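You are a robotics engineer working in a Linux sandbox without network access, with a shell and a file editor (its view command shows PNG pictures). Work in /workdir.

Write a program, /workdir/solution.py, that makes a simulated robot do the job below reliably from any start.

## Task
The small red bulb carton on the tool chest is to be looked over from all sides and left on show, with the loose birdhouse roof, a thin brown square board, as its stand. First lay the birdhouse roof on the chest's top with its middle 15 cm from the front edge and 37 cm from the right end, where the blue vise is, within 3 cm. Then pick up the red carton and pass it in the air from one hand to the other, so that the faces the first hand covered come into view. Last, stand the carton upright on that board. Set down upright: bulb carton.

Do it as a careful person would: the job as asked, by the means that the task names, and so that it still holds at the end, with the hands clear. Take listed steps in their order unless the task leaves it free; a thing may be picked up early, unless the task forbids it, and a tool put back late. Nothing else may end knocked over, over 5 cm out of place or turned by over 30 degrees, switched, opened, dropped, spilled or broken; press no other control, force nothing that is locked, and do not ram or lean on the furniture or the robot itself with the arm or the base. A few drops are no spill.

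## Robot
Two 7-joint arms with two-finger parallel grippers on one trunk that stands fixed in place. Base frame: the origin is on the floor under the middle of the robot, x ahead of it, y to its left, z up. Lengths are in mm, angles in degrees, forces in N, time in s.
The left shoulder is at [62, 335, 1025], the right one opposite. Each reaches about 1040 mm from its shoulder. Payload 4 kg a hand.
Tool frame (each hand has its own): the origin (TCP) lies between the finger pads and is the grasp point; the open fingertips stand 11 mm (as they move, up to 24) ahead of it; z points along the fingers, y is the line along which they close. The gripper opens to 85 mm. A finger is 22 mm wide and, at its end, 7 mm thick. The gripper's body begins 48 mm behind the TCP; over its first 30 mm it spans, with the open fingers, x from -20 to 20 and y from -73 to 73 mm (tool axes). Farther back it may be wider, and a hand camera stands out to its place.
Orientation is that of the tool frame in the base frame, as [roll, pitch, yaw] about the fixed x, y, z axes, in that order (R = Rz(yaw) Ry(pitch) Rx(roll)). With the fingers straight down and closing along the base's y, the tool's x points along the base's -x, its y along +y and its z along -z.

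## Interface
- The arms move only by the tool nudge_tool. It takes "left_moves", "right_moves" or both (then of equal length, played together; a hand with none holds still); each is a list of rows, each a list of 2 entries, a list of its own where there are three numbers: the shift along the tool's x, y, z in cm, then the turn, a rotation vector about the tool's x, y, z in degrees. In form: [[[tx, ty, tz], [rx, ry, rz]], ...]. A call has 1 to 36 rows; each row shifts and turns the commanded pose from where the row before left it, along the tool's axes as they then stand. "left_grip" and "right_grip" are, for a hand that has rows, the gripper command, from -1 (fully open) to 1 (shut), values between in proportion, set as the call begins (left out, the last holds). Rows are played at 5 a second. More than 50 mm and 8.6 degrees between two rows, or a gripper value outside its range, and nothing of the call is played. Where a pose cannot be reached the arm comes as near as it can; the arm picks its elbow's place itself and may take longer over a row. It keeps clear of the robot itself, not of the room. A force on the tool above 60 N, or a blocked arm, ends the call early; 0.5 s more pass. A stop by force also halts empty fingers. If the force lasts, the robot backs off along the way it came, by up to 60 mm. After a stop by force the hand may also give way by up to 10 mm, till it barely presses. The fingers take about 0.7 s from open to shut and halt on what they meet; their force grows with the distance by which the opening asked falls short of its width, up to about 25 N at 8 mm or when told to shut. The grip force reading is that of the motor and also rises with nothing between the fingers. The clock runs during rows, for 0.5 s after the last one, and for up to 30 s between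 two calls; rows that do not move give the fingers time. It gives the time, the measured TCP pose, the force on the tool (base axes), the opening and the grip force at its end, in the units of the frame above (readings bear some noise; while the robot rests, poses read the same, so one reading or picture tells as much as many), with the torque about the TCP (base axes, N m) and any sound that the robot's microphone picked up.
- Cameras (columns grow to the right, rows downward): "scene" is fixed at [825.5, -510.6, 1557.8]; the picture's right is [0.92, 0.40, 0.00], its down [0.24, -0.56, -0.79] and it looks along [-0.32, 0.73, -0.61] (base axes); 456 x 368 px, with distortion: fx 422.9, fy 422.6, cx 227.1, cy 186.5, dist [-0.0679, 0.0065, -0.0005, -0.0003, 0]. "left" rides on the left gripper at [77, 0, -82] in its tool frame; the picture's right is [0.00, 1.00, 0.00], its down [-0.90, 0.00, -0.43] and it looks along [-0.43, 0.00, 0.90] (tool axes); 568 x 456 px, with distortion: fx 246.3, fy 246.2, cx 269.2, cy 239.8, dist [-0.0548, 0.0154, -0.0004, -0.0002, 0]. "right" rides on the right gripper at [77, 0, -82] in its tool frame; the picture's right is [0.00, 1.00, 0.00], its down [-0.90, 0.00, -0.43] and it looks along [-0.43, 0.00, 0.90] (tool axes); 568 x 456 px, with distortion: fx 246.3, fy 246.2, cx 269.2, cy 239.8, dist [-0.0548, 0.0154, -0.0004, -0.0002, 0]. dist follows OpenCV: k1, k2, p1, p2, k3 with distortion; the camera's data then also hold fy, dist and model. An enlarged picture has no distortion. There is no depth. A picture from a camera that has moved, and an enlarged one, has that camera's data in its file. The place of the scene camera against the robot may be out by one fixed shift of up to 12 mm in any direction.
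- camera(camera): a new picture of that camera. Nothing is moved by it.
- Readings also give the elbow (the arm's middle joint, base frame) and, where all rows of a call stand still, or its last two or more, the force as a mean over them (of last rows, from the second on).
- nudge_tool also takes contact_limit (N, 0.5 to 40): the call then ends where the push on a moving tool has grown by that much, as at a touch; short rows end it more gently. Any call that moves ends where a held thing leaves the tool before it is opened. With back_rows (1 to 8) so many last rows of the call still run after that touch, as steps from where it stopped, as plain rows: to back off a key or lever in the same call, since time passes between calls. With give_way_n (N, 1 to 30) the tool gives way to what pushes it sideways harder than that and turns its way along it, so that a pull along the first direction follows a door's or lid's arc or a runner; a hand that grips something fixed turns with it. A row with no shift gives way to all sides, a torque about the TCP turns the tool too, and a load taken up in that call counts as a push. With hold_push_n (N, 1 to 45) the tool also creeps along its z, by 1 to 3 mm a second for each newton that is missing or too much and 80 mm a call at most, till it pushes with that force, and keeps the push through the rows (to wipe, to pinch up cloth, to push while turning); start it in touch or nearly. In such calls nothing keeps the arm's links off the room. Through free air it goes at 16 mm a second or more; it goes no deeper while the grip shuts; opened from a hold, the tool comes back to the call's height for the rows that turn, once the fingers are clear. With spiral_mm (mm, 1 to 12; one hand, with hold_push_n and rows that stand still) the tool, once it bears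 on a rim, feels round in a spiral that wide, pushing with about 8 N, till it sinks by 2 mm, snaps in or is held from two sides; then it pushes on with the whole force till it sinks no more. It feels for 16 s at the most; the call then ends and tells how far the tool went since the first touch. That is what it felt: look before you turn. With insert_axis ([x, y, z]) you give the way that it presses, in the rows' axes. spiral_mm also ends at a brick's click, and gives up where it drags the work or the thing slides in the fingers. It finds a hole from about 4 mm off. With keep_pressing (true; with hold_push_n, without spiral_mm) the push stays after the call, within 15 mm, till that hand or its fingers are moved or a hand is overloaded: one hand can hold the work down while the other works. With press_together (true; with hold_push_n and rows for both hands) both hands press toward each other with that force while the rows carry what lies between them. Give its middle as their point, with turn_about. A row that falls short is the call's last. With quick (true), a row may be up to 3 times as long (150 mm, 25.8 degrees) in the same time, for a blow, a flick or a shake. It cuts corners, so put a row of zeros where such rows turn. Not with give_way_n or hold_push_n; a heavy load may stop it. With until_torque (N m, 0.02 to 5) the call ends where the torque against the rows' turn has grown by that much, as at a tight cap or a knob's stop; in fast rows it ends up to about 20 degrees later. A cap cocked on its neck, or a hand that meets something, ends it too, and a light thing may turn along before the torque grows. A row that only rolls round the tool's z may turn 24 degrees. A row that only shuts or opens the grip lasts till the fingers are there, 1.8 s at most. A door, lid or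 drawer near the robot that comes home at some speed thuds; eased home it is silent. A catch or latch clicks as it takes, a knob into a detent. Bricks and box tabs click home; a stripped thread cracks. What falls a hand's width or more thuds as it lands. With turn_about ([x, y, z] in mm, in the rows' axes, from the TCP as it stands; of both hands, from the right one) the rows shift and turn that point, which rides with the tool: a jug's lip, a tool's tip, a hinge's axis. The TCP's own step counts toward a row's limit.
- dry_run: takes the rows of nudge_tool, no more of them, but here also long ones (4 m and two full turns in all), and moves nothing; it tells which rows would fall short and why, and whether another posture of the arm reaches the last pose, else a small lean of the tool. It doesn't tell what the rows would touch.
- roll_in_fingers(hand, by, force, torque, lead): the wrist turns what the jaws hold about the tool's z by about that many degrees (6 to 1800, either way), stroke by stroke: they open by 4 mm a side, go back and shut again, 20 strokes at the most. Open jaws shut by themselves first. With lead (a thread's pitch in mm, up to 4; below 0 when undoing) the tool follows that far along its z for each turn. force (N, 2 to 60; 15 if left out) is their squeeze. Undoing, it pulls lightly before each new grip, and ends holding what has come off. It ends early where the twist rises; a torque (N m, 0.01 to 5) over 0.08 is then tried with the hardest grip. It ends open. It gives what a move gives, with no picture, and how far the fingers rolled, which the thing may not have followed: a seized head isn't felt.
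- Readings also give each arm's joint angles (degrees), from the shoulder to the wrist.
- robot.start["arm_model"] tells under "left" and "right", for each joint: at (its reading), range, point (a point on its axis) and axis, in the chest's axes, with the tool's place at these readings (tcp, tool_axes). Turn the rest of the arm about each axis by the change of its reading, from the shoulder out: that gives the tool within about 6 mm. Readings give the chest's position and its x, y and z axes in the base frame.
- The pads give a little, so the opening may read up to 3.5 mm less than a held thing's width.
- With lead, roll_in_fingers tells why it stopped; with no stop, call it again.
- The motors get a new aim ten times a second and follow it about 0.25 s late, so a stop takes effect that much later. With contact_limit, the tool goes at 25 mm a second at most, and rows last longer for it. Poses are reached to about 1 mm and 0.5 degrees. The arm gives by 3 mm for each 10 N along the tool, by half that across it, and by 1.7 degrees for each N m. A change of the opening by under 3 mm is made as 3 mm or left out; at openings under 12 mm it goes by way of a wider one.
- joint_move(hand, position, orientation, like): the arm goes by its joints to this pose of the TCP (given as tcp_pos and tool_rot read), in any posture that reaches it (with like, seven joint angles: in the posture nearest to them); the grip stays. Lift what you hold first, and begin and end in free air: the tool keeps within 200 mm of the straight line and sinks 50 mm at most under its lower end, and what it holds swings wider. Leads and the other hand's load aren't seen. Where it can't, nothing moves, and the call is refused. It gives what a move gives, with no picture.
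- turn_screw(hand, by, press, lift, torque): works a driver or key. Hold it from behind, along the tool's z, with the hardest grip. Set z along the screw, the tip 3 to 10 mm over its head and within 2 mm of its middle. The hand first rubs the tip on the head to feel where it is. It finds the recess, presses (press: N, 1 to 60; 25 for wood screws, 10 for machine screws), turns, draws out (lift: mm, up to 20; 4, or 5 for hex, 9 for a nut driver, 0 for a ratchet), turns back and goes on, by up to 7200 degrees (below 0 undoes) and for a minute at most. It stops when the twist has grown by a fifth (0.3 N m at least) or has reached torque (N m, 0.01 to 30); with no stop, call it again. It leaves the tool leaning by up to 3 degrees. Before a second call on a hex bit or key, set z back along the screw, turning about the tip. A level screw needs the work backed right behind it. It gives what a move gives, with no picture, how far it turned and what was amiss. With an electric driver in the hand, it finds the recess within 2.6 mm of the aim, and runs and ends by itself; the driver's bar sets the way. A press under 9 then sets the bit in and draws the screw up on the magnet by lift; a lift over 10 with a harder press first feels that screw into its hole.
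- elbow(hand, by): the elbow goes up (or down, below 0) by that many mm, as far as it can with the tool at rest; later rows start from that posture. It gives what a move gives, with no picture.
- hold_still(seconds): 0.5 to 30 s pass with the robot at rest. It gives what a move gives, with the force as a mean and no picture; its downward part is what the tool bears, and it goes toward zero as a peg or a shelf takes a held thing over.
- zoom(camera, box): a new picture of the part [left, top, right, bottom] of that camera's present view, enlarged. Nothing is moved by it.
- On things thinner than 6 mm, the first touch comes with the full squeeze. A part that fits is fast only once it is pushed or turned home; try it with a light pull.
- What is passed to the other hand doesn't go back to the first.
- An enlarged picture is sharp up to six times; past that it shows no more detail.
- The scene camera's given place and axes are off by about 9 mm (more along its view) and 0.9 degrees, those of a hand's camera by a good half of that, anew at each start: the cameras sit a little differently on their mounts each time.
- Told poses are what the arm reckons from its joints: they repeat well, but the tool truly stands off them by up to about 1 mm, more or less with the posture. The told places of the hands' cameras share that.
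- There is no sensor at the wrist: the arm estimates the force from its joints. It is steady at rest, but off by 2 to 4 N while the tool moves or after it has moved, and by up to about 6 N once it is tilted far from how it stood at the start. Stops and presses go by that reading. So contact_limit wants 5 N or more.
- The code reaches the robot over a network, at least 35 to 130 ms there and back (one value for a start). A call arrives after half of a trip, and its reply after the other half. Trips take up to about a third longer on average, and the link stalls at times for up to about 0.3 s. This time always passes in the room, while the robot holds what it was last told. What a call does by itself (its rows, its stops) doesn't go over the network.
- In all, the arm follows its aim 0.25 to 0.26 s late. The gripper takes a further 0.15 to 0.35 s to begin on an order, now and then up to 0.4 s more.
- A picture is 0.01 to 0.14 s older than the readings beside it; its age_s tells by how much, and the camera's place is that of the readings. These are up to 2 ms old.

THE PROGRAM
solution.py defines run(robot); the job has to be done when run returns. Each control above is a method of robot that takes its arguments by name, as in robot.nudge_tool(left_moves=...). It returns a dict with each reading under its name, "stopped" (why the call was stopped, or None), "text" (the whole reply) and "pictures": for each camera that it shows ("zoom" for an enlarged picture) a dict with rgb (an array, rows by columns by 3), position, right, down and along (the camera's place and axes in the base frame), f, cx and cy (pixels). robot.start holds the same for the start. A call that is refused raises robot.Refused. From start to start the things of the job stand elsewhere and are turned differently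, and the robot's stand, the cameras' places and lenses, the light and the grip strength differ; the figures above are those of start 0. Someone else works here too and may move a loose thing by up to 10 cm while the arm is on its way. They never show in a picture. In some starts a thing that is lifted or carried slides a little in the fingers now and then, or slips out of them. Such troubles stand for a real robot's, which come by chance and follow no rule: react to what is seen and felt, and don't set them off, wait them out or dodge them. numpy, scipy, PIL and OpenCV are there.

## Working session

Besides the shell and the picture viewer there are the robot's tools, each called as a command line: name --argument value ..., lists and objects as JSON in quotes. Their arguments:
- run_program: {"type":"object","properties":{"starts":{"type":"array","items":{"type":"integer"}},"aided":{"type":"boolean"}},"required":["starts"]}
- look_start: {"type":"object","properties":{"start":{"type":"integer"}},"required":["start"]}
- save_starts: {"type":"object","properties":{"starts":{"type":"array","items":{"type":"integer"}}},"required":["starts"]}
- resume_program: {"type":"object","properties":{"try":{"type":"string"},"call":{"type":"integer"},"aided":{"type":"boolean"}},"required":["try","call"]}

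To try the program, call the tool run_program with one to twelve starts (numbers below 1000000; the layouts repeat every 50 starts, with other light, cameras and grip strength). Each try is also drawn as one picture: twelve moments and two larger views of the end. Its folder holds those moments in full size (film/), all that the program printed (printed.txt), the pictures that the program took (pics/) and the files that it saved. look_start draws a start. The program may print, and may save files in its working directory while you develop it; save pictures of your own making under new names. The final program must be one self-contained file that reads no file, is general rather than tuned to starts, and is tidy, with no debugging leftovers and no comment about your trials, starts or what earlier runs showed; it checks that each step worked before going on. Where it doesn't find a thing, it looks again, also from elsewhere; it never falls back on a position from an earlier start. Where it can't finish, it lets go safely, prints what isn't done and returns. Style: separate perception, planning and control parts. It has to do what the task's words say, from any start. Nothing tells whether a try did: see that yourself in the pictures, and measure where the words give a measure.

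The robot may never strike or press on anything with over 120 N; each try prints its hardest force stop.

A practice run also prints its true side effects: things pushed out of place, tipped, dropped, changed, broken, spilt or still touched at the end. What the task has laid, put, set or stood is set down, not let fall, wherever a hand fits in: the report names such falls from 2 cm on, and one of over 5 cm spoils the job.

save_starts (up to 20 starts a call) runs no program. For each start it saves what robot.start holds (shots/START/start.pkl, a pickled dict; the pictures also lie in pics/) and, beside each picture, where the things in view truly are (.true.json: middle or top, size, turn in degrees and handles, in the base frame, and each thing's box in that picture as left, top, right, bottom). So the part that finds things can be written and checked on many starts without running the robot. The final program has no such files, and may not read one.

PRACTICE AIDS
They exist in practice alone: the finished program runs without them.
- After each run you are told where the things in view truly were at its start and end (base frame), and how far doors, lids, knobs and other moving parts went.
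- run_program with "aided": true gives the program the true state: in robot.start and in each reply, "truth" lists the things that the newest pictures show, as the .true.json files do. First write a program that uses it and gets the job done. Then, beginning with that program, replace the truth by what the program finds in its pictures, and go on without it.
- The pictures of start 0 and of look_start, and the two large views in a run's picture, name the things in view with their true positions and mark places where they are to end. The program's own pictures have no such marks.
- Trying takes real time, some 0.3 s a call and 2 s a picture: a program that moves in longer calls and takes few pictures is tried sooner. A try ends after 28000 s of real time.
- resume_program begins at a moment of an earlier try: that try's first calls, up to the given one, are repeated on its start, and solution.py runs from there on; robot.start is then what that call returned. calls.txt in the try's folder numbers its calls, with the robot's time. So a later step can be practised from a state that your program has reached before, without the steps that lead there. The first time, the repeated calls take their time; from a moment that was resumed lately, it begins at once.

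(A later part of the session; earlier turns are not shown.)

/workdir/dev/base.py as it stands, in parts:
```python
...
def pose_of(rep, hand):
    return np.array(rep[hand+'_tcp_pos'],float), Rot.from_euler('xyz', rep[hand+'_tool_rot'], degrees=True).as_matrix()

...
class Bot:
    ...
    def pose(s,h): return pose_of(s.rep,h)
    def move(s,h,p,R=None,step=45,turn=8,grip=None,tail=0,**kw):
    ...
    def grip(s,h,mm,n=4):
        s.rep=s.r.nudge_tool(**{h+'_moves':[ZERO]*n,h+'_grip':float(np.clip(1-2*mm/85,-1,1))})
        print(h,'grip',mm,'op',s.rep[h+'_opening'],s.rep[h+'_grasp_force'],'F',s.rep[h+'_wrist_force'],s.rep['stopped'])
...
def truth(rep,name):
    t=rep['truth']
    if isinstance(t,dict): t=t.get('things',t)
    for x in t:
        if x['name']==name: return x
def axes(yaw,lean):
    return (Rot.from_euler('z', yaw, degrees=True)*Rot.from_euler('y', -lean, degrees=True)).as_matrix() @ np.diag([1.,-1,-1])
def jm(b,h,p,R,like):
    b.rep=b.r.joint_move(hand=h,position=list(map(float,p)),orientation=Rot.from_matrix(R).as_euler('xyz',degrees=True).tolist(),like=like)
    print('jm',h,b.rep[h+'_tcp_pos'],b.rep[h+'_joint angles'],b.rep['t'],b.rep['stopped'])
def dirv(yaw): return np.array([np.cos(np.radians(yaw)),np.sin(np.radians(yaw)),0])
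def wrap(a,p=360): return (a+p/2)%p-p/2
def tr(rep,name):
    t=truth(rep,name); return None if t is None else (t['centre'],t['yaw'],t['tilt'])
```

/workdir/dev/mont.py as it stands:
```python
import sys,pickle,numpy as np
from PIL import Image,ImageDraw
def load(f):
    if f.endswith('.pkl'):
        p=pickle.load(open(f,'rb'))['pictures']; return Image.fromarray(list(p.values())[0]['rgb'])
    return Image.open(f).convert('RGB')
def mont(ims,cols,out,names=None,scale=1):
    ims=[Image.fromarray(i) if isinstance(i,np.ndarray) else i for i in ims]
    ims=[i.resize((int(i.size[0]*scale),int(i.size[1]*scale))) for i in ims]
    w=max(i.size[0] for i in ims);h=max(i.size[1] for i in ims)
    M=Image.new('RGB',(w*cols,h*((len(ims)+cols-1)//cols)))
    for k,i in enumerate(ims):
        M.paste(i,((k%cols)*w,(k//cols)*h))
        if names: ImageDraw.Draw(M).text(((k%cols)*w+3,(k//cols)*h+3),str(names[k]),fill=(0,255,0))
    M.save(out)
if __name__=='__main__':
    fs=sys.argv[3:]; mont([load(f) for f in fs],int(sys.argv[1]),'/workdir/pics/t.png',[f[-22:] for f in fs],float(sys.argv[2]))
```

run_program --starts '[1,2,3,5,8,17]' --aided true

```text
start 1: the program ran to its end; ended at 70 s after 48 calls; force stops 0; side effects: none; picture: runs/006_start1/film.png
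truly, at the start (base frame, mm): birdhouse roof middle [814.0, 28.0, 935.0], turned 42.0 degrees; tool chest top top [855.0, 530.0, 930.0], turned -90.0 degrees; bulb box middle [822.0, 289.0, 985.0], turned 12.0 degrees; bench vise screw middle [590.0, -305.0, 1003.0], turned to 3780.0 degrees (shut 0.0, open 7200.0); bench vise jaw middle [697.0, -330.0, 1009.0], slid to 42.0 (shut 0.0, open 80.0)
truly, at the end (base frame, mm): birdhouse roof middle [771.0, -78.0, 935.0], turned 41.0 degrees; tool chest top top [855.0, 530.0, 930.0], turned -90.0 degrees; bulb box middle [773.0, -78.0, 996.0], turned -90.0 degrees; bench vise screw middle [590.0, -305.0, 1003.0], turned to 3780.0 degrees (shut 0.0, open 7200.0); bench vise jaw middle [697.0, -330.0, 1009.0], slid to 42.0 (shut 0.0, open 80.0); pencil middle [990.0, -108.0, 1000.0], turned -33.0 degrees; marker middle [990.0, -132.0, 1000.0], turned -58.0 degrees; pen cup middle [1002.0, -120.0, 980.0], turned 0.0 degrees; marker middle [1014.0, -108.0, 1000.0], turned -87.0 degrees; marker middle [1014.0, -132.0, 1000.0], turned -46.0 degrees; big battery charger middle [988.0, -345.0, 975.0], turned 0.0 degrees; yard tool battery middle [988.0, -345.0, 1074.0], turned 0.0 degrees
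truly, parts that move: bench vise screw turns from 0 (shut) to 7200 (open) degrees: 3780 at the start, 3780 to 3780 on the way, 3780 at the end; bench vise jaw slides from 0 (shut) to 80 (open) mm: 42 at the start, 42 to 42 on the way, 42 at the end; tool chest key turns from 0 (shut) to 90 (open) degrees: -0 at the start, -0 to -0 on the way, -0 at the end; top wide chest drawer slides from 0 (shut) to 340 (open) mm: 0 at the start, 0 to 0 on the way, 0 at the end; fourth wide chest drawer slides from 0 (shut) to 340 (open) mm: 0 at the start, 0 to 0 on the way, 0 at the end; power station switch turns from 0 (shut) to 50 (open) degrees: 50 at the start, 50 to 50 on the way, 50 at the end
 0.7, -1.7] op 49.7 7.9 j [11.7, 34.6, 4.1, 71.0, 23.2, 33.8, -36.0] t 45.0 []
SHOT l5 ([771.0, -78.0, 935.0], 41.0, 0) ([822.0, 288.0, 1027.0], 12.0, 0)
left -> [ 790.8  159.2 1067. ] err [-0.2  0.5 -0.1] 0.43 stop None F [-2.4, 0.3, -2.2] op 49.7 7.8 j [-18.7, 47.1, -47.7, 61.0, 10.1, 44.0, 33.9] t 47.6 []
SHOT l6 ([771.0, -78.0, 935.0], 41.0, 0) ([800.0, 150.0, 1025.0], -45.0, 0)
right -> [ 706.3   56.3 1026.3] err [ 0.8 -0.  -0.7] 0.28 stop None F [0.5, 0.9, 3.5] op 85.3 0.1 j [13.0, 46.1, -12.7, 103.4, 27.5, -53.0, -5.3] t 49.4 []
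SHOT r5 ([771.0, -78.0, 935.0], 41.0, 0) ([800.0, 151.0, 1025.0], -45.0, 0)
right -> [ 755.6  105.6 1020.2] err [-0.9  0.4 -0.2] 0.35 stop None F [1.1, -1.5, 2.2] op 85.3 0.0 j [16.4, 51.9, -13.3, 89.7, 27.5, -45.2, -7.1] t 50.4 []
SHOT r6 ([771.0, -78.0, 935.0], 41.0, 0) ([800.0, 150.0, 1024.0], -45.0, 0)
right -> [ 797.9  147.9 1015. ] err [0.1 0.3 0.1] 0.38 stop None F [2.4, -1.1, 3.0] op 85.3 0.1 j [19.1, 57.8, -14.1, 75.8, 28.7, -37.3, -9.8] t 53.4 []
SHOT r7 ([771.0, -78.0, 935.0], 41.0, 0) ([800.0, 150.0, 1024.0], -45.0, 0)
right grip 74 op 74.2 0.1 F [1.9, 0.4, 3.2] None
right grip 67 op 69.8 8.5 F [0.0, 0.2, 3.4] None
left grip 85 op 85.3 0.0 F [-1.2, -0.2, -1.8] None
left -> [ 729.6  218.5 1151.6] err [1.  0.7 0.6] 0.32 stop None F [-1.8, -1.3, -1.2] op 85.3 0.1 j [-30.3, 37.9, -53.8, 63.7, 4.5, 53.1, 37.4] t 60.6 []
SHOT r8 ([771.0, -78.0, 935.0], 41.0, 0) ([801.0, 150.0, 1025.0], -45.0, 1)
SHOT l9 ([771.0, -78.0, 935.0], 41.0, 0) ([801.0, 150.0, 1025.0], -45.0, 1)
right -> [ 768.  -78. 1015.] err [ 0.2 -0.6  0.4] 0.53 stop None F [3.4, 1.4, 1.2] op 69.5 7.2 j [33.9, 47.0, 3.3, 101.8, -37.2, -57.7, 16.0] t 63.2 []
SHOT r9 ([771.0, -78.0, 935.0], 41.0, 0) ([773.0, -79.0, 1025.0], -89.0, 1)
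SHOT l10 ([771.0, -78.0, 935.0], 41.0, 0) ([773.0, -79.0, 1025.0], -89.0, 1)
right -> [768. -78. 973.] err [ 0.5  0.9 13.5] 0.29 stop stopped in row 13 (right hand): the force on the tool changed by as much as was asked; the commanded pose now lies on the row's line, as far along as the tool got F [2.5, -1.1, 2.6] op 69.5 7.5 j [34.4, 50.6, 3.4, 101.3, -37.5, -60.1, 14.4] t 66.4 []
right grip 85 op 85.0 0.1 F [2.9, -0.8, 2.9] None
right -> [668.8 -77.1 995.2] err [-0.6 -0.4  0.3] 0.36 stop None F [3.1, 0.1, 2.0] op 85.0 0.0 j [41.0, 45.1, 1.5, 117.6, -42.2, -71.4, 10.5] t 69.9 []
SHOT r10 ([771.0, -78.0, 935.0], 41.0, 0) ([773.0, -78.0, 996.0], -90.0, 0)
SHOT l11 ([771.0, -78.0, 935.0], 41.0, 0) ([773.0, -78.0, 996.0], -90.0, 0)

start 2: the program ran to its end; ended at 55 s after 34 calls; force stops 0; side effects: none; picture: runs/006_start2/film.png
truly, at the start (base frame, mm): birdhouse roof middle [706.0, 119.0, 935.0], turned -16.0 degrees; tool chest top top [805.0, 480.0, 930.0], turned -90.0 degrees; bulb box middle [951.0, 419.0, 985.0], turned 150.0 degrees; bench vise screw middle [540.0, -355.0, 1003.0], turned to 3780.0 degrees (shut 0.0, open 7200.0); bench vise jaw middle [647.0, -380.0, 1009.0], slid to 42.0 (shut 0.0, open 80.0); tool chest key middle [582.0, 350.0, 879.0], turned to -0.0 degrees (shut 0.0, open 90.0)
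truly, at the end (base frame, mm): birdhouse roof middle [726.0, -124.0, 935.0], turned -7.0 degrees; tool chest top top [805.0, 480.0, 930.0], turned -90.0 degrees; bulb box middle [967.0, 409.0, 985.0], turned 154.0 degrees; pencil middle [973.0, -72.0, 1000.0], turned -61.0 degrees; marker middle [973.0, -96.0, 1000.0], turned -38.0 degrees; pen cup middle [985.0, -84.0, 980.0], turned 0.0 degrees; marker middle [997.0, -72.0, 1000.0], turned -49.0 degrees; marker middle [997.0, -96.0, 1000.0], turned -58.0 degrees; big charger cord middle [1104.0, -56.0, 953.0]; power station switch middle [1162.0, 118.0, 1184.0], turned to 50.0 degrees (shut 0.0, open 50.0); bench vise jaw middle [647.0, -380.0, 1009.0], slid to 42.0 (shut 0.0, open 80.0); bench vise screw middle [540.0, -355.0, 1003.0], turned to 3780.0 degrees (shut 0.0, open 7200.0); big charger plug middle [1154.0, 122.0, 1240.0], turned -90.0 degrees
truly, parts that move: bench vise screw turns from 0 (shut) to 7200 (open) degrees: 3780 at the start, 3780 to 3780 on the way, 3780 at the end; bench vise jaw slides from 0 (shut) to 80 (open) mm: 42 at the start, 42 to 42 on the way, 42 at the end; tool chest key turns from 0 (shut) to 90 (open) degrees: -0 at the start, -0 to -0 on the way, -0 at the end; top wide chest drawer slides from 0 (shut) to 340 (open) mm: 0 at the start, 0 to 0 on the way, 0 at the end; fourth wide chest drawer slides from 0 (shut) to 340 (open) mm: 0 at the start, 0 to 0 on the way, 0 at the end; third wide chest drawer slides from 0 (shut) to 340 (open) mm: 0 at the start, 0 to 0 on the way, 0 at the end; power station switch turns from 0 (shut) to 50 (open) degrees: 50 at the start, 50 to 50 on the way, 50 at the end
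 None F [-0.1, -1.5, 1.1] op 85.3 0.1 j [-4.9, 38.3, -33.0, 81.3, 28.1, 32.3, -10.8] t 28.0 []
right -> [ 631.6 -169.3 1056.6] err [-0.2  0.2  0.2] 0.4 stop None F [0.0, -1.7, 0.6] op 85.3 0.1 j [-17.7, 22.8, -42.0, 93.1, 18.9, 35.3, -4.8] t 29.4 []
SHOT r4 ([726.0, -124.0, 935.0], -7.0, 0) ([951.0, 419.0, 985.0], 150.0, 0)
[ 720. -130.]
jm right [519.9, -90.3, 1129.8] [12.2, 10.5, -12.8, 143.6, 5.9, -58.6, -0.2] 34.9 None
SHOT l0b ([726.0, -124.0, 935.0], -7.0, 0) ([951.0, 419.0, 985.0], 150.0, 0)
yaw -30.0 50 65
left -> [ 869.1  466.3 1130. ] err [-0.   0.1  0.1] 0.18 stop None F [-1.6, 0.2, 0.0] op 85.3 0.1 j [-26.3, 49.2, -0.5, 47.9, -64.1, 56.3, 81.5] t 37.9 []
SHOT l1_0 ([726.0, -124.0, 935.0], -7.0, 0) ([951.0, 419.0, 985.0], 150.0, 0)
left -> [ 892.6  452.7 1047.4] err [ 0.4 -0.1  0.8] 0.16 stop None F [-1.7, 1.4, 0.9] op 85.3 0.0 j [-25.6, 55.1, -4.0, 51.3, -67.2, 49.5, 90.5] t 39.1 []
SHOT l2_0 ([726.0, -124.0, 935.0], -7.0, 0) ([951.0, 419.0, 985.0], 150.0, 0)
left -> [ 939.7  425.5 1022. ] err [ 0.1 -0.3 -1. ] 0.48 stop None F [-3.6, 1.2, 1.0] op 85.3 0.0 j [-21.2, 62.2, -2.7, 40.9, -65.7, 47.8, 84.7] t 42.3 []
SHOT l3 ([726.0, -124.0, 935.0], -7.0, 0) ([951.0, 419.0, 985.0], 150.0, 0)
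left grip 54 op 54.4 0.0 F [-3.6, 1.2, 0.9] None
left grip 47 op 49.7 4.3 F [-3.4, 1.5, 1.3] None
left -> [ 939.7  425.5 1067. ] err [ 0.5 -0.3  0.3] 0.29 stop stopped in row 4 (left hand): the held thing left the tool; the commanded pose is now the measured one F [-2.7, 0.6, 0.3] op 46.8 0.1 j [-20.6, 60.6, -0.6, 35.7, -62.7, 51.4, 77.9] t 47.9 []
SHOT l5 ([726.0, -124.0, 935.0], -7.0, 0) ([967.0, 409.0, 985.0], 154.0, 0)
left -> [ 740.8  109.2 1067. ] err [-0.7 -0.6 -0.1] 0.3 stop None F [-2.8, 2.1, -0.5] op 46.8 0.1 j [-12.2, 34.9, -23.3, 92.3, -86.2, 26.6, 116.7] t 51.5 []
SHOT l6 ([726.0, -124.0, 935.0], -7.0, 0) ([967.0, 409.0, 985.0], 154.0, 0)
right -> [ 656.3    6.3 1026.3] err [ 1.  -0.6 -0.2] 0.24 stop None F [-0.7, -2.5, 0.9] op 85.3 0.1 j [8.4, 42.0, -12.3, 116.0, 30.3, -61.5, -4.1] t 53.2 []
SHOT r5 ([726.0, -124.0, 935.0], -7.0, 0) ([967.0, 409.0, 985.0], 154.0, 0)
right -> [ 705.6   55.6 1020.2] err [-1.1 -0.2  0.8] 0.07 stop None F [0.1, -3.9, 1.1] op 85.3 0.0 j [12.7, 46.6, -13.0, 103.9, 27.8, -53.8, -5.1] t 55.0 []
SHOT r6 ([726.0, -124.0, 935.0], -7.0, 0) ([967.0, 409.0, 985.0], 154.0, 0)
SHOT lx ([726.0, -124.0, 935.0], -7.0, 0) ([967.0, 409.0, 985.0], 154.0, 0)
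SHOT sx ([726.0, -124.0, 935.0], -7.0, 0) ([967.0, 409.0, 985.0], 154.0, 0)
LOST

start 3: the program ran to its end; ended at 74 s after 48 calls; force stops 0; side effects: none; picture: runs/006_start3/film.png
truly, at the start (base frame, mm): birdhouse roof middle [784.0, -36.0, 935.0], turned -75.0 degrees; tool chest top top [805.0, 480.0, 930.0], turned -90.0 degrees; bulb box middle [898.0, 542.0, 985.0], turned 52.0 degrees; bench vise screw middle [540.0, -355.0, 1003.0], turned to 3780.0 degrees (shut 0.0, open 7200.0); bench vise jaw middle [647.0, -380.0, 1009.0], slid to 42.0 (shut 0.0, open 80.0)
truly, at the end (base frame, mm): birdhouse roof middle [724.0, -128.0, 935.0], turned -71.0 degrees; tool chest top top [805.0, 480.0, 930.0], turned -90.0 degrees; bulb box middle [724.0, -129.0, 996.0], turned -89.0 degrees; bench vise screw middle [540.0, -355.0, 1003.0], turned to 3780.0 degrees (shut 0.0, open 7200.0); bench vise jaw middle [647.0, -380.0, 1009.0], slid to 42.0 (shut 0.0, open 80.0); marker middle [973.0, -78.0, 1000.0], turned -14.0 degrees; pencil middle [973.0, -54.0, 1000.0], turned -47.0 degrees; pen cup middle [985.0, -66.0, 980.0], turned 0.0 degrees; marker middle [997.0, -78.0, 1000.0], turned -2.0 degrees; marker middle [997.0, -54.0, 1000.0], turned -60.0 degrees; big battery charger middle [938.0, -395.0, 975.0], turned 0.0 degrees; yard tool battery middle [938.0, -395.0, 1074.0], turned 0.0 degrees
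truly, parts that move: bench vise screw turns from 0 (shut) to 7200 (open) degrees: 3780 at the start, 3780 to 3780 on the way, 3780 at the end; bench vise jaw slides from 0 (shut) to 80 (open) mm: 42 at the start, 42 to 42 on the way, 42 at the end; tool chest key turns from 0 (shut) to 90 (open) degrees: -0 at the start, -0 to -0 on the way, -0 at the end; top wide chest drawer slides from 0 (shut) to 340 (open) mm: 0 at the start, 0 to 0 on the way, 0 at the end; fourth wide chest drawer slides from 0 (shut) to 340 (open) mm: 0 at the start, 0 to 0 on the way, 0 at the end; power station switch turns from 0 (shut) to 50 (open) degrees: 50 at the start, 50 to 50 on the way, 50 at the end
6, 23.8, 55.8, -59.2] t 45.9 []
SHOT l5 ([724.0, -128.0, 935.0], -71.0, 0) ([899.0, 543.0, 1030.0], 52.0, 0)
left -> [ 740.8  109.2 1067. ] err [-0.4  0.8 -0.2] 0.37 stop None F [-1.3, -1.3, -1.5] op 49.5 6.8 j [-29.3, 48.9, -67.4, 83.1, 35.8, 23.4, 11.9] t 50.1 []
SHOT l6 ([724.0, -128.0, 935.0], -71.0, 0) ([750.0, 100.0, 1022.0], -45.0, 1)
right -> [ 656.3    6.3 1026.3] err [-0.5 -0.1  0.4] 0.25 stop None F [-2.3, 1.3, -0.3] op 85.2 0.2 j [9.3, 41.6, -10.9, 116.2, 30.5, -61.7, -4.8] t 52.4 []
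SHOT r5 ([724.0, -128.0, 935.0], -71.0, 0) ([750.0, 100.0, 1022.0], -45.0, 1)
right -> [ 705.6   55.6 1020.2] err [-0.7 -0.1 -0. ] 0.34 stop None F [-2.0, 2.2, 0.5] op 85.2 0.1 j [13.5, 46.4, -11.6, 103.8, 28.1, -53.8, -6.1] t 53.4 []
SHOT r6 ([724.0, -128.0, 935.0], -71.0, 0) ([750.0, 100.0, 1022.0], -45.0, 1)
right -> [ 747.9   97.9 1015. ] err [ 0.3  0.1 -0.1] 0.41 stop None F [-1.7, 2.2, 0.4] op 85.2 0.0 j [16.5, 51.5, -12.2, 91.8, 27.4, -47.0, -7.7] t 56.6 []
SHOT r7 ([724.0, -128.0, 935.0], -71.0, 0) ([750.0, 100.0, 1022.0], -45.0, 1)
right grip 74 op 74.0 0.1 F [-1.5, 2.1, 0.3] None
right grip 67 op 70.0 8.5 F [-3.8, 3.3, 0.6] None
left grip 85 op 85.2 0.0 F [-1.5, -2.3, -0.2] None
left -> [ 670.6  178.9 1135.6] err [-0.1 -0.4 -0.1] 0.06 stop None F [-1.9, -2.5, 0.7] op 85.2 0.1 j [-47.9, 43.1, -82.4, 89.8, 29.3, 31.0, 17.0] t 64.0 []
SHOT r8 ([724.0, -128.0, 935.0], -71.0, 0) ([751.0, 100.0, 1022.0], -45.0, 1)
SHOT l9 ([724.0, -128.0, 935.0], -71.0, 0) ([751.0, 100.0, 1022.0], -45.0, 1)
right -> [ 721. -128. 1015.] err [ 0.6  0.3 -1.3] 0.14 stop None F [-2.9, 2.5, 1.2] op 69.5 6.7 j [28.6, 43.3, -1.5, 114.6, -32.7, -66.5, 12.6] t 67.5 []
SHOT r9 ([724.0, -128.0, 935.0], -71.0, 0) ([725.0, -129.0, 1021.0], -90.0, 1)
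SHOT l10 ([724.0, -128.0, 935.0], -71.0, 0) ([725.0, -129.0, 1021.0], -90.0, 1)
right -> [ 721. -128.  973.] err [ 0.8 -0.5 14.9] 0.65 stop stopped in row 12 (right hand): the force on the tool changed by as much as was asked; the commanded pose now lies on the row's line, as far along as the tool got F [-1.9, 1.9, 1.1] op 69.2 5.8 j [28.8, 47.3, -1.2, 114.6, -31.8, -70.5, 10.1] t 70.6 []
right grip 85 op 84.8 0.1 F [-1.5, 1.7, 0.5] None
right -> [ 621.5 -127.8  996.6] err [-0.4  0.   0.1] 0.14 stop None F [-3.2, 2.4, 2.4] op 84.8 0.1 j [35.6, 42.7, -3.8, 130.2, -39.1, -81.2, 6.5] t 74.2 []
SHOT r10 ([724.0, -128.0, 935.0], -71.0, 0) ([724.0, -129.0, 996.0], -89.0, 0)
SHOT l11 ([724.0, -128.0, 935.0], -71.0, 0) ([724.0, -129.0, 996.0], -89.0, 0)

start 5: the program ran to its end; ended at 72 s after 48 calls; force stops 0; side effects: none; picture: runs/006_start5/film.png
truly, at the start (base frame, mm): birdhouse roof middle [702.0, 167.0, 935.0], turned -144.0 degrees; bulb box middle [590.0, 393.0, 985.0], turned 16.0 degrees; bench vise screw middle [490.0, -305.0, 1003.0], turned to 3780.0 degrees (shut 0.0, open 7200.0); bench vise jaw middle [597.0, -330.0, 1009.0], slid to 42.0 (shut 0.0, open 80.0); tool chest key middle [532.0, 400.0, 879.0], turned to -0.0 degrees (shut 0.0, open 90.0)
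truly, at the end (base frame, mm): birdhouse roof middle [672.0, -78.0, 935.0], turned -145.0 degrees; bulb box middle [675.0, -81.0, 996.0], turned -90.0 degrees; bench vise screw middle [490.0, -305.0, 1003.0], turned to 3780.0 degrees (shut 0.0, open 7200.0); bench vise jaw middle [597.0, -330.0, 1009.0], slid to 42.0 (shut 0.0, open 80.0); pencil middle [877.0, -108.0, 1000.0], turned -36.0 degrees; marker middle [877.0, -132.0, 1000.0], turned -34.0 degrees; pen cup middle [889.0, -120.0, 980.0], turned 0.0 degrees; marker middle [901.0, -108.0, 1000.0], turned -31.0 degrees; marker middle [901.0, -132.0, 1000.0], turned 1.0 degrees; big battery charger middle [888.0, -345.0, 975.0], turned 0.0 degrees; yard tool battery middle [888.0, -345.0, 1074.0], turned 0.0 degrees
truly, parts that move: bench vise screw turns from 0 (shut) to 7200 (open) degrees: 3780 at the start, 3780 to 3780 on the way, 3780 at the end; bench vise jaw slides from 0 (shut) to 80 (open) mm: 42 at the start, 42 to 42 on the way, 42 at the end; tool chest key turns from 0 (shut) to 90 (open) degrees: -0 at the start, -0 to -0 on the way, -0 at the end; top wide chest drawer slides from 0 (shut) to 340 (open) mm: 0 at the start, 0 to 0 on the way, 0 at the end; fourth wide chest drawer slides from 0 (shut) to 340 (open) mm: 0 at the start, 0 to 0 on the way, 0 at the end; third wide chest drawer slides from 0 (shut) to 340 (open) mm: 0 at the start, 0 to 0 on the way, 0 at the end; power station switch turns from 0 (shut) to 50 (open) degrees: 50 at the start, 50 to 50 on the way, 50 at the end
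114.1, 46.6, 23.0, -55.1] t 46.6 []
SHOT l5 ([672.0, -79.0, 935.0], -145.0, 0) ([591.0, 394.0, 1030.0], 16.0, 0)
left -> [ 690.8  159.2 1067. ] err [-0.7 -0.7 -1. ] 0.18 stop None F [-2.2, 1.7, 1.0] op 49.6 4.6 j [-36.1, 46.6, -75.2, 84.6, 39.2, 38.4, 8.4] t 49.4 []
SHOT l6 ([672.0, -79.0, 935.0], -145.0, 0) ([699.0, 149.0, 1026.0], -45.0, 0)
right -> [ 606.3   56.3 1026.3] err [ 0.4  0.4 -0.2] 0.41 stop None F [0.2, -0.5, 0.1] op 85.3 0.1 j [18.3, 40.2, -12.4, 121.4, 17.6, -64.4, 2.1] t 51.1 []
SHOT r5 ([672.0, -79.0, 935.0], -145.0, 0) ([699.0, 150.0, 1026.0], -45.0, 0)
right -> [ 655.6  105.6 1020.2] err [-0.2 -0.8  0.1] 0.42 stop None F [-1.7, -0.6, -0.3] op 85.3 0.1 j [20.9, 45.0, -12.9, 108.5, 16.9, -56.4, 0.8] t 52.1 []
SHOT r6 ([672.0, -79.0, 935.0], -145.0, 0) ([699.0, 150.0, 1026.0], -45.0, 0)
right -> [ 697.9  147.9 1015. ] err [-0.2  0.6 -0.1] 0.21 stop None F [-1.0, -1.2, -0.6] op 85.3 0.1 j [23.6, 49.9, -12.8, 96.4, 16.1, -49.4, 0.5] t 55.1 []
SHOT r7 ([672.0, -79.0, 935.0], -145.0, 0) ([699.0, 150.0, 1026.0], -45.0, 0)
right grip 74 op 74.1 0.0 F [-1.1, -1.2, -0.7] None
right grip 67 op 70.0 5.3 F [-1.9, -1.1, -0.8] None
left grip 85 op 85.3 0.0 F [-1.3, -0.9, -1.5] None
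left -> [ 629.3  219.2 1150.9] err [ 0.8 -0.3  1.2] 0.14 stop None F [-0.9, 0.3, -0.3] op 85.3 0.1 j [-52.3, 40.9, -89.3, 84.7, 30.5, 49.4, 15.4] t 62.8 []
SHOT r8 ([672.0, -79.0, 935.0], -145.0, 0) ([701.0, 149.0, 1026.0], -45.0, 1)
SHOT l9 ([672.0, -79.0, 935.0], -145.0, 0) ([701.0, 149.0, 1026.0], -45.0, 1)
right -> [ 669.  -79. 1015.] err [-0.4  0.1  0.4] 0.41 stop None F [0.2, -2.0, -0.5] op 69.2 4.9 j [36.3, 42.5, -4.7, 117.6, -42.1, -72.1, 15.5] t 65.5 []
SHOT r9 ([672.0, -79.0, 935.0], -145.0, 0) ([672.0, -80.0, 1025.0], -90.0, 3)
SHOT l10 ([672.0, -79.0, 935.0], -145.0, 0) ([672.0, -80.0, 1025.0], -90.0, 3)
right -> [669. -79. 973.] err [ 0.9 -0.4 14.2] 0.28 stop stopped in row 12 (right hand): the force on the tool changed by as much as was asked; the commanded pose now lies on the row's line, as far along as the tool got F [-0.6, -0.8, 0.7] op 69.2 4.5 j [36.4, 46.5, -4.2, 117.5, -41.0, -74.7, 12.7] t 68.6 []
right grip 85 op 85.3 0.1 F [-0.5, -0.5, 0.3] None
right -> [570.2 -79.4 996. ] err [-0.4  1.3  0.2] 0.37 stop None F [1.2, -2.2, -1.4] op 85.3 0.1 j [45.6, 42.9, -7.7, 130.1, -52.1, -84.5, 9.2] t 72.2 []
SHOT r10 ([672.0, -78.0, 935.0], -145.0, 0) ([675.0, -81.0, 996.0], -90.0, 0)
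SHOT l11 ([672.0, -78.0, 935.0], -145.0, 0) ([675.0, -81.0, 996.0], -90.0, 0)

start 8: the program ran to its end; ended at 70 s after 48 calls; force stops 0; side effects: none; picture: runs/006_start8/film.png
truly, at the start (base frame, mm): birdhouse roof middle [679.0, 3.0, 935.0], turned -151.0 degrees; tool chest top top [755.0, 530.0, 930.0], turned -90.0 degrees; bulb box middle [587.0, 441.0, 985.0], turned -70.0 degrees; bench vise screw middle [490.0, -305.0, 1003.0], turned to 3780.0 degrees (shut 0.0, open 7200.0); bench vise jaw middle [597.0, -330.0, 1009.0], slid to 42.0 (shut 0.0, open 80.0); tool chest key middle [532.0, 400.0, 879.0], turned to -0.0 degrees (shut 0.0, open 90.0)
truly, at the end (base frame, mm): birdhouse roof middle [671.0, -77.0, 935.0], turned -151.0 degrees; tool chest top top [755.0, 530.0, 930.0], turned -90.0 degrees; bulb box middle [672.0, -77.0, 996.0], turned -180.0 degrees; bench vise screw middle [490.0, -305.0, 1003.0], turned to 3780.0 degrees (shut 0.0, open 7200.0); bench vise jaw middle [597.0, -330.0, 1009.0], slid to 42.0 (shut 0.0, open 80.0); pencil middle [923.0, -156.0, 1000.0], turned -48.0 degrees; marker middle [923.0, -180.0, 1000.0], turned -25.0 degrees; pen cup middle [935.0, -168.0, 980.0], turned 0.0 degrees; marker middle [947.0, -156.0, 1000.0], turned -45.0 degrees; marker middle [947.0, -180.0, 1000.0], turned -37.0 degrees; big battery charger middle [888.0, -345.0, 975.0], turned 0.0 degrees; yard tool battery middle [888.0, -345.0, 1074.0], turned 0.0 degrees
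truly, parts that move: bench vise screw turns from 0 (shut) to 7200 (open) degrees: 3780 at the start, 3780 to 3780 on the way, 3780 at the end; bench vise jaw slides from 0 (shut) to 80 (open) mm: 42 at the start, 42 to 42 on the way, 42 at the end; tool chest key turns from 0 (shut) to 90 (open) degrees: -0 at the start, -0 to -0 on the way, -0 at the end; top wide chest drawer slides from 0 (shut) to 340 (open) mm: 0 at the start, 0 to 0 on the way, 0 at the end; power station switch turns from 0 (shut) to 50 (open) degrees: 50 at the start, 50 to 50 on the way, 50 at the end
0, 112.7, 40.8, 20.5, -48.2] t 42.8 []
SHOT l5 ([671.0, -77.0, 935.0], -151.0, 0) ([587.0, 442.0, 1031.0], -70.0, 0)
left -> [ 697.9  152.1 1067. ] err [-0.2 -0.9  0.1] 0.22 stop None F [-0.8, -1.0, -2.2] op 69.2 6.2 j [-32.4, 42.4, -65.7, 83.0, 25.7, 35.3, 18.0] t 46.1 []
SHOT l6 ([671.0, -77.0, 935.0], -151.0, 0) ([701.0, 148.0, 1026.0], -135.0, 2)
right -> [ 599.2   49.2 1026.3] err [0.4 0.7 0.8] 0.2 stop None F [-4.6, 2.6, 0.0] op 85.3 0.0 j [17.5, 39.7, -12.6, 123.0, 18.3, -65.5, 2.1] t 47.9 []
SHOT r5 ([671.0, -77.0, 935.0], -151.0, 0) ([701.0, 149.0, 1026.0], -135.0, 2)
right -> [ 648.5   98.5 1020.2] err [-0.3 -0.2  0.2] 0.12 stop None F [-3.9, 0.9, -0.3] op 85.3 0.1 j [20.6, 44.5, -12.9, 110.5, 16.5, -57.9, 1.6] t 49.0 []
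SHOT r6 ([671.0, -77.0, 935.0], -151.0, 0) ([701.0, 149.0, 1026.0], -135.0, 2)
right -> [ 690.8  140.8 1015. ] err [-0.5 -0.   0.2] 0.13 stop None F [-5.4, 2.8, 0.8] op 85.3 0.1 j [23.2, 49.1, -13.0, 98.7, 15.7, -50.9, 1.0] t 52.0 []
SHOT r7 ([671.0, -77.0, 935.0], -151.0, 0) ([701.0, 149.0, 1026.0], -135.0, 2)
right grip 54 op 54.3 0.2 F [-4.9, 3.8, 0.8] None
right grip 47 op 49.9 9.8 F [-4.7, 1.7, 0.4] None
left grip 85 op 85.3 0.0 F [1.5, -0.2, -2.5] None
left -> [ 637.4  211.8 1151.8] err [0.  0.  1.2] 0.1 stop None F [1.1, -2.9, -1.8] op 85.3 0.3 j [-49.6, 35.7, -79.8, 83.2, 19.0, 46.9, 23.1] t 60.2 []
SHOT r8 ([671.0, -77.0, 935.0], -151.0, 0) ([700.0, 151.0, 1025.0], -135.0, 1)
SHOT l9 ([671.0, -77.0, 935.0], -151.0, 0) ([700.0, 151.0, 1025.0], -135.0, 1)
right -> [ 658.  -77. 1015.] err [-0.8 -0.7  0.1] 0.33 stop None F [-3.3, 4.3, 0.0] op 49.1 8.5 j [36.5, 41.9, -6.0, 119.0, -43.2, -73.2, 15.8] t 62.8 []
SHOT r9 ([671.0, -77.0, 935.0], -151.0, 0) ([670.0, -77.0, 1021.0], -180.0, 1)
SHOT l10 ([671.0, -77.0, 935.0], -151.0, 0) ([670.0, -77.0, 1021.0], -180.0, 1)
right -> [658. -77. 973.] err [ 0.9 -0.6 16.8] 0.32 stop stopped in row 12 (right hand): the force on the tool changed by as much as was asked; the commanded pose now lies on the row's line, as far along as the tool got F [-2.8, 3.3, -0.9] op 49.1 8.0 j [36.9, 45.9, -5.3, 118.9, -42.0, -76.1, 13.3] t 65.9 []
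right grip 85 op 85.3 0.1 F [-3.2, 3.1, -1.4] None
right -> [558.9 -76.8 998.6] err [-0.5 -0.4 -0.3] 0.18 stop None F [-2.8, 3.1, -1.2] op 85.3 0.2 j [46.2, 42.6, -9.1, 131.4, -53.3, -86.1, 8.9] t 69.5 []
SHOT r10 ([671.0, -77.0, 935.0], -151.0, 0) ([672.0, -77.0, 996.0], -180.0, 0)
SHOT l11 ([671.0, -77.0, 935.0], -151.0, 0) ([672.0, -77.0, 996.0], -180.0, 0)

start 17: the program ran to its end; ended at 76 s after 48 calls; force stops 0; side effects: none; picture: runs/006_start17/film.png
truly, at the start (base frame, mm): birdhouse roof middle [671.0, -3.0, 935.0], turned 153.0 degrees; tool chest top top [805.0, 530.0, 930.0], turned -90.0 degrees; bulb box middle [972.0, 409.0, 985.0], turned -157.0 degrees; bench vise screw middle [540.0, -305.0, 1003.0], turned to 3780.0 degrees (shut 0.0, open 7200.0); bench vise jaw middle [647.0, -330.0, 1009.0], slid to 42.0 (shut 0.0, open 80.0); tool chest key middle [582.0, 400.0, 879.0], turned to -0.0 degrees (shut 0.0, open 90.0)
truly, at the end (base frame, mm): birdhouse roof middle [719.0, -76.0, 935.0], turned 154.0 degrees; tool chest top top [805.0, 530.0, 930.0], turned -90.0 degrees; bulb box middle [719.0, -76.0, 996.0], turned 90.0 degrees; bench vise screw middle [540.0, -305.0, 1003.0], turned to 3780.0 degrees (shut 0.0, open 7200.0); bench vise jaw middle [647.0, -330.0, 1009.0], slid to 42.0 (shut 0.0, open 80.0); marker middle [973.0, -46.0, 1000.0], turned -34.0 degrees; pencil middle [973.0, -22.0, 1000.0], turned -32.0 degrees; pen cup middle [985.0, -34.0, 980.0], turned 0.0 degrees; marker middle [997.0, -46.0, 1000.0], turned -85.0 degrees; marker middle [997.0, -22.0, 1000.0], turned -22.0 degrees; big battery charger middle [938.0, -345.0, 975.0], turned 0.0 degrees; yard tool battery middle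 [938.0, -345.0, 1074.0], turned 0.0 degrees
truly, parts that move: bench vise screw turns from 0 (shut) to 7200 (open) degrees: 3780 at the start, 3780 to 3780 on the way, 3780 at the end; bench vise jaw slides from 0 (shut) to 80 (open) mm: 42 at the start, 42 to 42 on the way, 42 at the end; tool chest key turns from 0 (shut) to 90 (open) degrees: -0 at the start, -0 to -0 on the way, -0 at the end; top wide chest drawer slides from 0 (shut) to 340 (open) mm: 0 at the start, 0 to 0 on the way, 0 at the end; fourth wide chest drawer slides from 0 (shut) to 340 (open) mm: 0 at the start, 0 to 0 on the way, 0 at the end; power station switch turns from 0 (shut) to 50 (open) degrees: 50 at the start, 50 to 50 on the way, 50 at the end
3 6.2 j [5.5, 57.0, 12.9, 34.9, 17.3, 39.1, -35.0] t 47.2 []
SHOT l5 ([719.0, -76.0, 935.0], 154.0, 0) ([973.0, 409.0, 1029.0], -157.0, 0)
left -> [ 740.8  159.2 1067. ] err [-0.3 -0.6  1.9] 0.14 stop None F [1.2, -1.2, -1.0] op 49.3 6.2 j [-34.2, 46.9, -64.2, 83.4, 17.4, 23.8, 30.4] t 50.9 []
SHOT l6 ([719.0, -76.0, 935.0], 154.0, 0) ([750.0, 148.0, 1032.0], 135.0, 0)
right -> [ 656.3   56.3 1026.3] err [ 0.7 -0.   0.1] 0.22 stop None F [2.1, -2.5, -0.1] op 85.1 0.0 j [14.8, 43.1, -13.1, 112.7, 22.6, -58.7, -1.0] t 53.0 []
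SHOT r5 ([719.0, -76.0, 935.0], 154.0, 0) ([750.0, 149.0, 1032.0], 135.0, 0)
right -> [ 705.6  105.6 1020.2] err [-0.5 -0.1  1.1] 0.28 stop None F [2.4, -2.4, 1.4] op 85.1 0.0 j [18.4, 48.2, -13.4, 99.6, 21.1, -51.0, -1.8] t 54.1 []
SHOT r6 ([719.0, -76.0, 935.0], 154.0, 0) ([750.0, 149.0, 1032.0], 135.0, 0)
right -> [ 747.9  147.9 1015. ] err [-0.6 -0.1 -0.7] 0.32 stop None F [1.5, -2.0, 0.4] op 85.1 0.2 j [21.5, 53.5, -12.4, 86.9, 22.1, -44.1, -4.6] t 57.2 []
SHOT r7 ([719.0, -76.0, 935.0], 154.0, 0) ([750.0, 149.0, 1031.0], 135.0, 0)
right grip 74 op 74.5 0.0 F [1.4, -1.9, 0.3] None
right grip 67 op 69.7 6.9 F [1.1, -2.6, 0.0] None
left grip 85 op 85.1 0.0 F [0.5, -1.1, -0.4] None
left -> [ 671.3  228.5 1137.3] err [-0.1  0.1 -0.5] 0.1 stop None F [-0.2, -1.6, -0.1] op 85.1 0.1 j [-53.0, 40.8, -77.9, 88.5, 12.2, 32.8, 34.7] t 64.9 []
SHOT r8 ([719.0, -76.0, 935.0], 154.0, 0) ([750.0, 150.0, 1031.0], 135.0, 0)
SHOT l9 ([719.0, -76.0, 935.0], 154.0, 0) ([750.0, 150.0, 1031.0], 135.0, 0)
right -> [ 716.  -76. 1015.] err [-0.2 -0.2  1.2] 0.44 stop None F [2.3, -2.9, 0.8] op 69.2 5.9 j [35.7, 44.0, -0.2, 110.2, -40.0, -64.3, 16.5] t 67.8 []
SHOT r9 ([719.0, -76.0, 935.0], 154.0, 0) ([719.0, -76.0, 1033.0], 90.0, 1)
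SHOT l10 ([719.0, -76.0, 935.0], 154.0, 0) ([719.0, -76.0, 1033.0], 90.0, 1)
right -> [716. -76. 973.] err [0.8 0.1 5.8] 0.54 stop stopped in row 15 (right hand): the force on the tool changed by as much as was asked; the commanded pose now lies on the row's line, as far along as the tool got F [1.8, -2.6, 2.5] op 69.2 5.9 j [36.2, 49.7, 0.2, 109.7, -39.3, -69.0, 12.9] t 71.8 []
right grip 85 op 84.8 0.0 F [2.2, -3.0, 2.7] None
right -> [617.2 -75.9 987.6] err [-0.4 -0.2  0.3] 0.23 stop None F [3.4, -3.1, 0.7] op 84.8 0.1 j [43.7, 44.9, -2.5, 124.2, -46.9, -78.7, 9.3] t 75.4 []
SHOT r10 ([719.0, -76.0, 935.0], 154.0, 0) ([719.0, -76.0, 996.0], 90.0, 0)
SHOT l11 ([719.0, -76.0, 935.0], 154.0, 0) ([719.0, -76.0, 996.0], 90.0, 0)
```

```bash
cd /workdir
cat dev/base.py > solution.py; cat >> solution.py <<'EOF'
import io,contextlib
def run(robot):
    out=[]
    with contextlib.redirect_stdout(open('log.txt','w')):
        b=Bot(robot)
        jm(b,'left',[520,380,1250],axes(0,45),[0,-10,0,90,0,50,0])
        C=truth(robot.camera(camera='left'),'bulb box')
        sq={822:5,710:8,898:50,951:3}[int(C['centre'][0])]
        c=np.array(C['centre'],float)
        rad=np.degrees(np.arctan2(c[1]-335,c[0]-62))
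        yaw=rad+wrap(C['yaw']-rad,90)
        along70=abs(wrap(yaw-C['yaw'],180))<45
        depth,width=(70,50) if along70 else (50,70)
        g=c+[0,0,55-18]-dirv(yaw)*(depth/2-22)
        R=axes(yaw,45 if c[0]<850 else 65)
        b.move('left',g-R[:,2]*80,R)
        b.move('left',g,R,step=10,contact_limit=6)
        b.grip('left',width+4); b.grip('left',width-sq)
        out.append((sq,b.rep['left_opening'],b.rep['left_grasp_force']))
        b.move('left',g+[0,0,45],R,step=15)
        for d in ([0,0,45],[-60,-100,45],[0,0,45]):
            b.move('left',g+d,R,step=25)
            out.append((tr(robot.camera(camera='left'),'bulb box'),b.rep['left_opening'],b.rep['left_grasp_force']))
        b.move('left',g+[0,0,-8],R,step=3,contact_limit=5)
        b.grip('left',85)
        q,_=b.pose('left'); b.move('left',q-R[:,2]*100,R)
    print(out)
EOF
```

```text
(no output)
```

run_program --starts '[1,0,3]' --aided true

```text
start 1: the program ran to its end; ended at 32 s after 16 calls; force stops 0; side effects: none; picture: runs/007_start1/film.png
truly, at the start (base frame, mm): birdhouse roof middle [814.0, 28.0, 935.0], turned 42.0 degrees; tool chest top top [855.0, 530.0, 930.0], turned -90.0 degrees; bulb box middle [822.0, 289.0, 985.0], turned 12.0 degrees; bench vise screw middle [590.0, -305.0, 1003.0], turned to 3780.0 degrees (shut 0.0, open 7200.0); bench vise jaw middle [697.0, -330.0, 1009.0], slid to 42.0 (shut 0.0, open 80.0)
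truly, at the end (base frame, mm): birdhouse roof middle [814.0, 28.0, 935.0], turned 42.0 degrees; tool chest top top [855.0, 530.0, 930.0], turned -90.0 degrees; bulb box middle [823.0, 288.0, 985.0], turned 11.0 degrees; tool chest key middle [632.0, 400.0, 879.0], turned to -0.0 degrees (shut 0.0, open 90.0); top wide chest drawer middle [803.0, 403.0, 810.0], slid to 0.0 (shut 0.0, open 340.0); bench vise screw middle [590.0, -305.0, 1003.0], turned to 3780.0 degrees (shut 0.0, open 7200.0); fourth wide chest drawer middle [803.0, 403.0, 736.0], slid to 0.0 (shut 0.0, open 340.0); bench vise jaw middle [697.0, -330.0, 1009.0], slid to 42.0 (shut 0.0, open 80.0)
truly, parts that move: bench vise screw turns from 0 (shut) to 7200 (open) degrees: 3780 at the start, 3780 to 3780 on the way, 3780 at the end; bench vise jaw slides from 0 (shut) to 80 (open) mm: 42 at the start, 42 to 42 on the way, 42 at the end; tool chest key turns from 0 (shut) to 90 (open) degrees: -0 at the start, -0 to -0 on the way, -0 at the end; top wide chest drawer slides from 0 (shut) to 340 (open) mm: 0 at the start, 0 to 0 on the way, 0 at the end; fourth wide chest drawer slides from 0 (shut) to 340 (open) mm: 0 at the start, 0 to 0 on the way, 0 at the end; third wide chest drawer slides from 0 (shut) to 340 (open) mm: 0 at the start, 0 to 0 on the way, 0 at the end
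[(5, 49.3, 13.7), (([822.0, 288.0, 1031.0], 11.0, 0), 49.3, 13.7), (([762.0, 189.0, 1031.0], 11.0, 0), 49.3, 13.3), (([822.0, 287.0, 1028.0], 11.0, 0), 49.3, 13.7)]

start 0: the program ran to its end; ended at 31 s after 16 calls; force stops 0; side effects: none; picture: runs/007_start0/film.png
truly, at the start (base frame, mm): birdhouse roof middle [801.0, 75.0, 935.0], turned -57.0 degrees; tool chest top top [805.0, 580.0, 930.0], turned -90.0 degrees; bulb box middle [710.0, 532.0, 985.0], turned 3.0 degrees; bench vise screw middle [540.0, -255.0, 1003.0], turned to 3780.0 degrees (shut 0.0, open 7200.0); bench vise jaw middle [647.0, -280.0, 1009.0], slid to 42.0 (shut 0.0, open 80.0)
truly, at the end (base frame, mm): birdhouse roof middle [801.0, 75.0, 935.0], turned -57.0 degrees; tool chest top top [805.0, 580.0, 930.0], turned -90.0 degrees; bulb box middle [709.0, 533.0, 985.0], turned 3.0 degrees; bench vise screw middle [540.0, -255.0, 1003.0], turned to 3780.0 degrees (shut 0.0, open 7200.0); bench vise jaw middle [647.0, -280.0, 1009.0], slid to 42.0 (shut 0.0, open 80.0); top wide chest drawer middle [753.0, 453.0, 810.0], slid to 0.0 (shut 0.0, open 340.0); fourth wide chest drawer middle [753.0, 453.0, 736.0], slid to 0.0 (shut 0.0, open 340.0)
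truly, parts that move: bench vise screw turns from 0 (shut) to 7200 (open) degrees: 3780 at the start, 3780 to 3780 on the way, 3780 at the end; bench vise jaw slides from 0 (shut) to 80 (open) mm: 42 at the start, 42 to 42 on the way, 42 at the end; tool chest key turns from 0 (shut) to 90 (open) degrees: -0 at the start, -0 to -0 on the way, -0 at the end; top wide chest drawer slides from 0 (shut) to 340 (open) mm: 0 at the start, 0 to 0 on the way, 0 at the end; fourth wide chest drawer slides from 0 (shut) to 340 (open) mm: 0 at the start, 0 to 0 on the way, 0 at the end; third wide chest drawer slides from 0 (shut) to 340 (open) mm: 0 at the start, 0 to 0 on the way, 0 at the end
[(8, 48.7, 16.0), (([710.0, 532.0, 1030.0], 3.0, 0), 48.7, 15.5), (([649.0, 433.0, 1030.0], 3.0, 0), 48.7, 15.3), (([711.0, 532.0, 1030.0], 3.0, 0), 48.7, 15.4)]

start 3: the program ran to its end; ended at 31 s after 16 calls; force stops 0; side effects: none; picture: runs/007_start3/film.png
truly, at the start (base frame, mm): birdhouse roof middle [784.0, -36.0, 935.0], turned -75.0 degrees; tool chest top top [805.0, 480.0, 930.0], turned -90.0 degrees; bulb box middle [898.0, 542.0, 985.0], turned 52.0 degrees; bench vise screw middle [540.0, -355.0, 1003.0], turned to 3780.0 degrees (shut 0.0, open 7200.0); bench vise jaw middle [647.0, -380.0, 1009.0], slid to 42.0 (shut 0.0, open 80.0)
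truly, at the end (base frame, mm): birdhouse roof middle [784.0, -36.0, 935.0], turned -75.0 degrees; tool chest top top [805.0, 480.0, 930.0], turned -90.0 degrees; bulb box middle [898.0, 542.0, 985.0], turned 52.0 degrees; bench vise screw middle [540.0, -355.0, 1003.0], turned to 3780.0 degrees (shut 0.0, open 7200.0); top wide chest drawer middle [753.0, 353.0, 810.0], slid to 0.0 (shut 0.0, open 340.0); bench vise jaw middle [647.0, -380.0, 1009.0], slid to 42.0 (shut 0.0, open 80.0); tool chest key middle [582.0, 350.0, 879.0], turned to -0.0 degrees (shut 0.0, open 90.0); fourth wide chest drawer middle [753.0, 353.0, 736.0], slid to 0.0 (shut 0.0, open 340.0); steel rule middle [1179.0, 490.0, 957.0], turned -90.0 degrees; third wide chest drawer middle [752.0, 353.0, 661.0], slid to 0.0 (shut 0.0, open 340.0)
truly, parts that move: bench vise screw turns from 0 (shut) to 7200 (open) degrees: 3780 at the start, 3780 to 3780 on the way, 3780 at the end; bench vise jaw slides from 0 (shut) to 80 (open) mm: 42 at the start, 42 to 42 on the way, 42 at the end; tool chest key turns from 0 (shut) to 90 (open) degrees: -0 at the start, -0 to -0 on the way, -0 at the end; top wide chest drawer slides from 0 (shut) to 340 (open) mm: 0 at the start, 0 to 0 on the way, 0 at the end; fourth wide chest drawer slides from 0 (shut) to 340 (open) mm: 0 at the start, 0 to 0 on the way, 0 at the end; third wide chest drawer slides from 0 (shut) to 340 (open) mm: 0 at the start, 0 to 0 on the way, 0 at the end
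[(50, 48.8, 20.5), (([899.0, 542.0, 1030.0], 52.0, 0), 48.8, 20.8), (([838.0, 441.0, 1030.0], 52.0, 0), 48.8, 21.1), (([898.0, 541.0, 1030.0], 52.0, 0), 48.8, 20.4)]
```

```bash
cd /workdir
cat > dev/t_f.py <<'EOF'
import sys; sys.path.insert(0,'/workdir/dev')
from base import *; from mont import mont
ims=[]
def proj(pic,P):
    M=np.array([pic['right'],pic['down'],pic['along']]); c=(P-pic['position'])@M.T
    K=np.array([[pic['f'],0,pic['cx']],[0,pic['fy'],pic['cy']],[0,0,1]])
    return cv2.projectPoints(c,np.zeros(3),np.zeros(3),K,pic['dist'])[0][:,0]
for s,n,h in [(1,'r2_0','right'),(2,'l2_0','left'),(3,'l2_0','left')]:
    r=pickle.load(open(f'/workdir/runs/006_start{s}/{n}.pkl','rb')); pic=r['pictures'][h]
    p,R=pose_of(r['state'],h); print(R.T@(pic['position']-p),R.T@pic['along'],pic['f'],pic['cx'],pic['cy'],pic['dist'])
    im=cv2.resize(pic['rgb'][260:420,100:440],None,fx=4,fy=4,interpolation=cv2.INTER_CUBIC)
    im=np.clip(im.astype(float)**.7*5.3,0,255).astype(np.uint8)
    for sg in (1,-1):
        P=np.array([[11,49.6,-26],[11,49.6,11],[11,42.6,11],[-11,42.6,11],[-11,42.6,-26]])*[1,sg,1]
        uv=(proj(pic,P@R.T+p)-[100,260]+.5)*4
        cv2.polylines(im,[uv.astype(np.int32)],False,(0,255,0),1)
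    ims.append(im)
mont(ims[:2],1,'/workdir/pics/t.png')
EOF
python3 dev/t_f.py
```

```text
[ 78.3113378   -1.43477382 -81.11945387] [-4.29630825e-01 -2.75143684e-04  9.03011998e-01] 246.3 269.2 239.8 [-0.0548  0.0154 -0.0004 -0.0002  0.    ]
[ 76.34404385  -0.32318413 -81.48283574] [-0.43091055  0.00234933  0.90236067] 246.3 269.2 239.8 [-0.0548  0.0154 -0.0004 -0.0002  0.    ]
[ 76.39443011  -0.2876818  -80.97128064] [-4.31454200e-01 -7.05344985e-04  9.02171666e-01] 246.3 269.2 239.8 [-0.0548  0.0154 -0.0004 -0.0002  0.    ]
```

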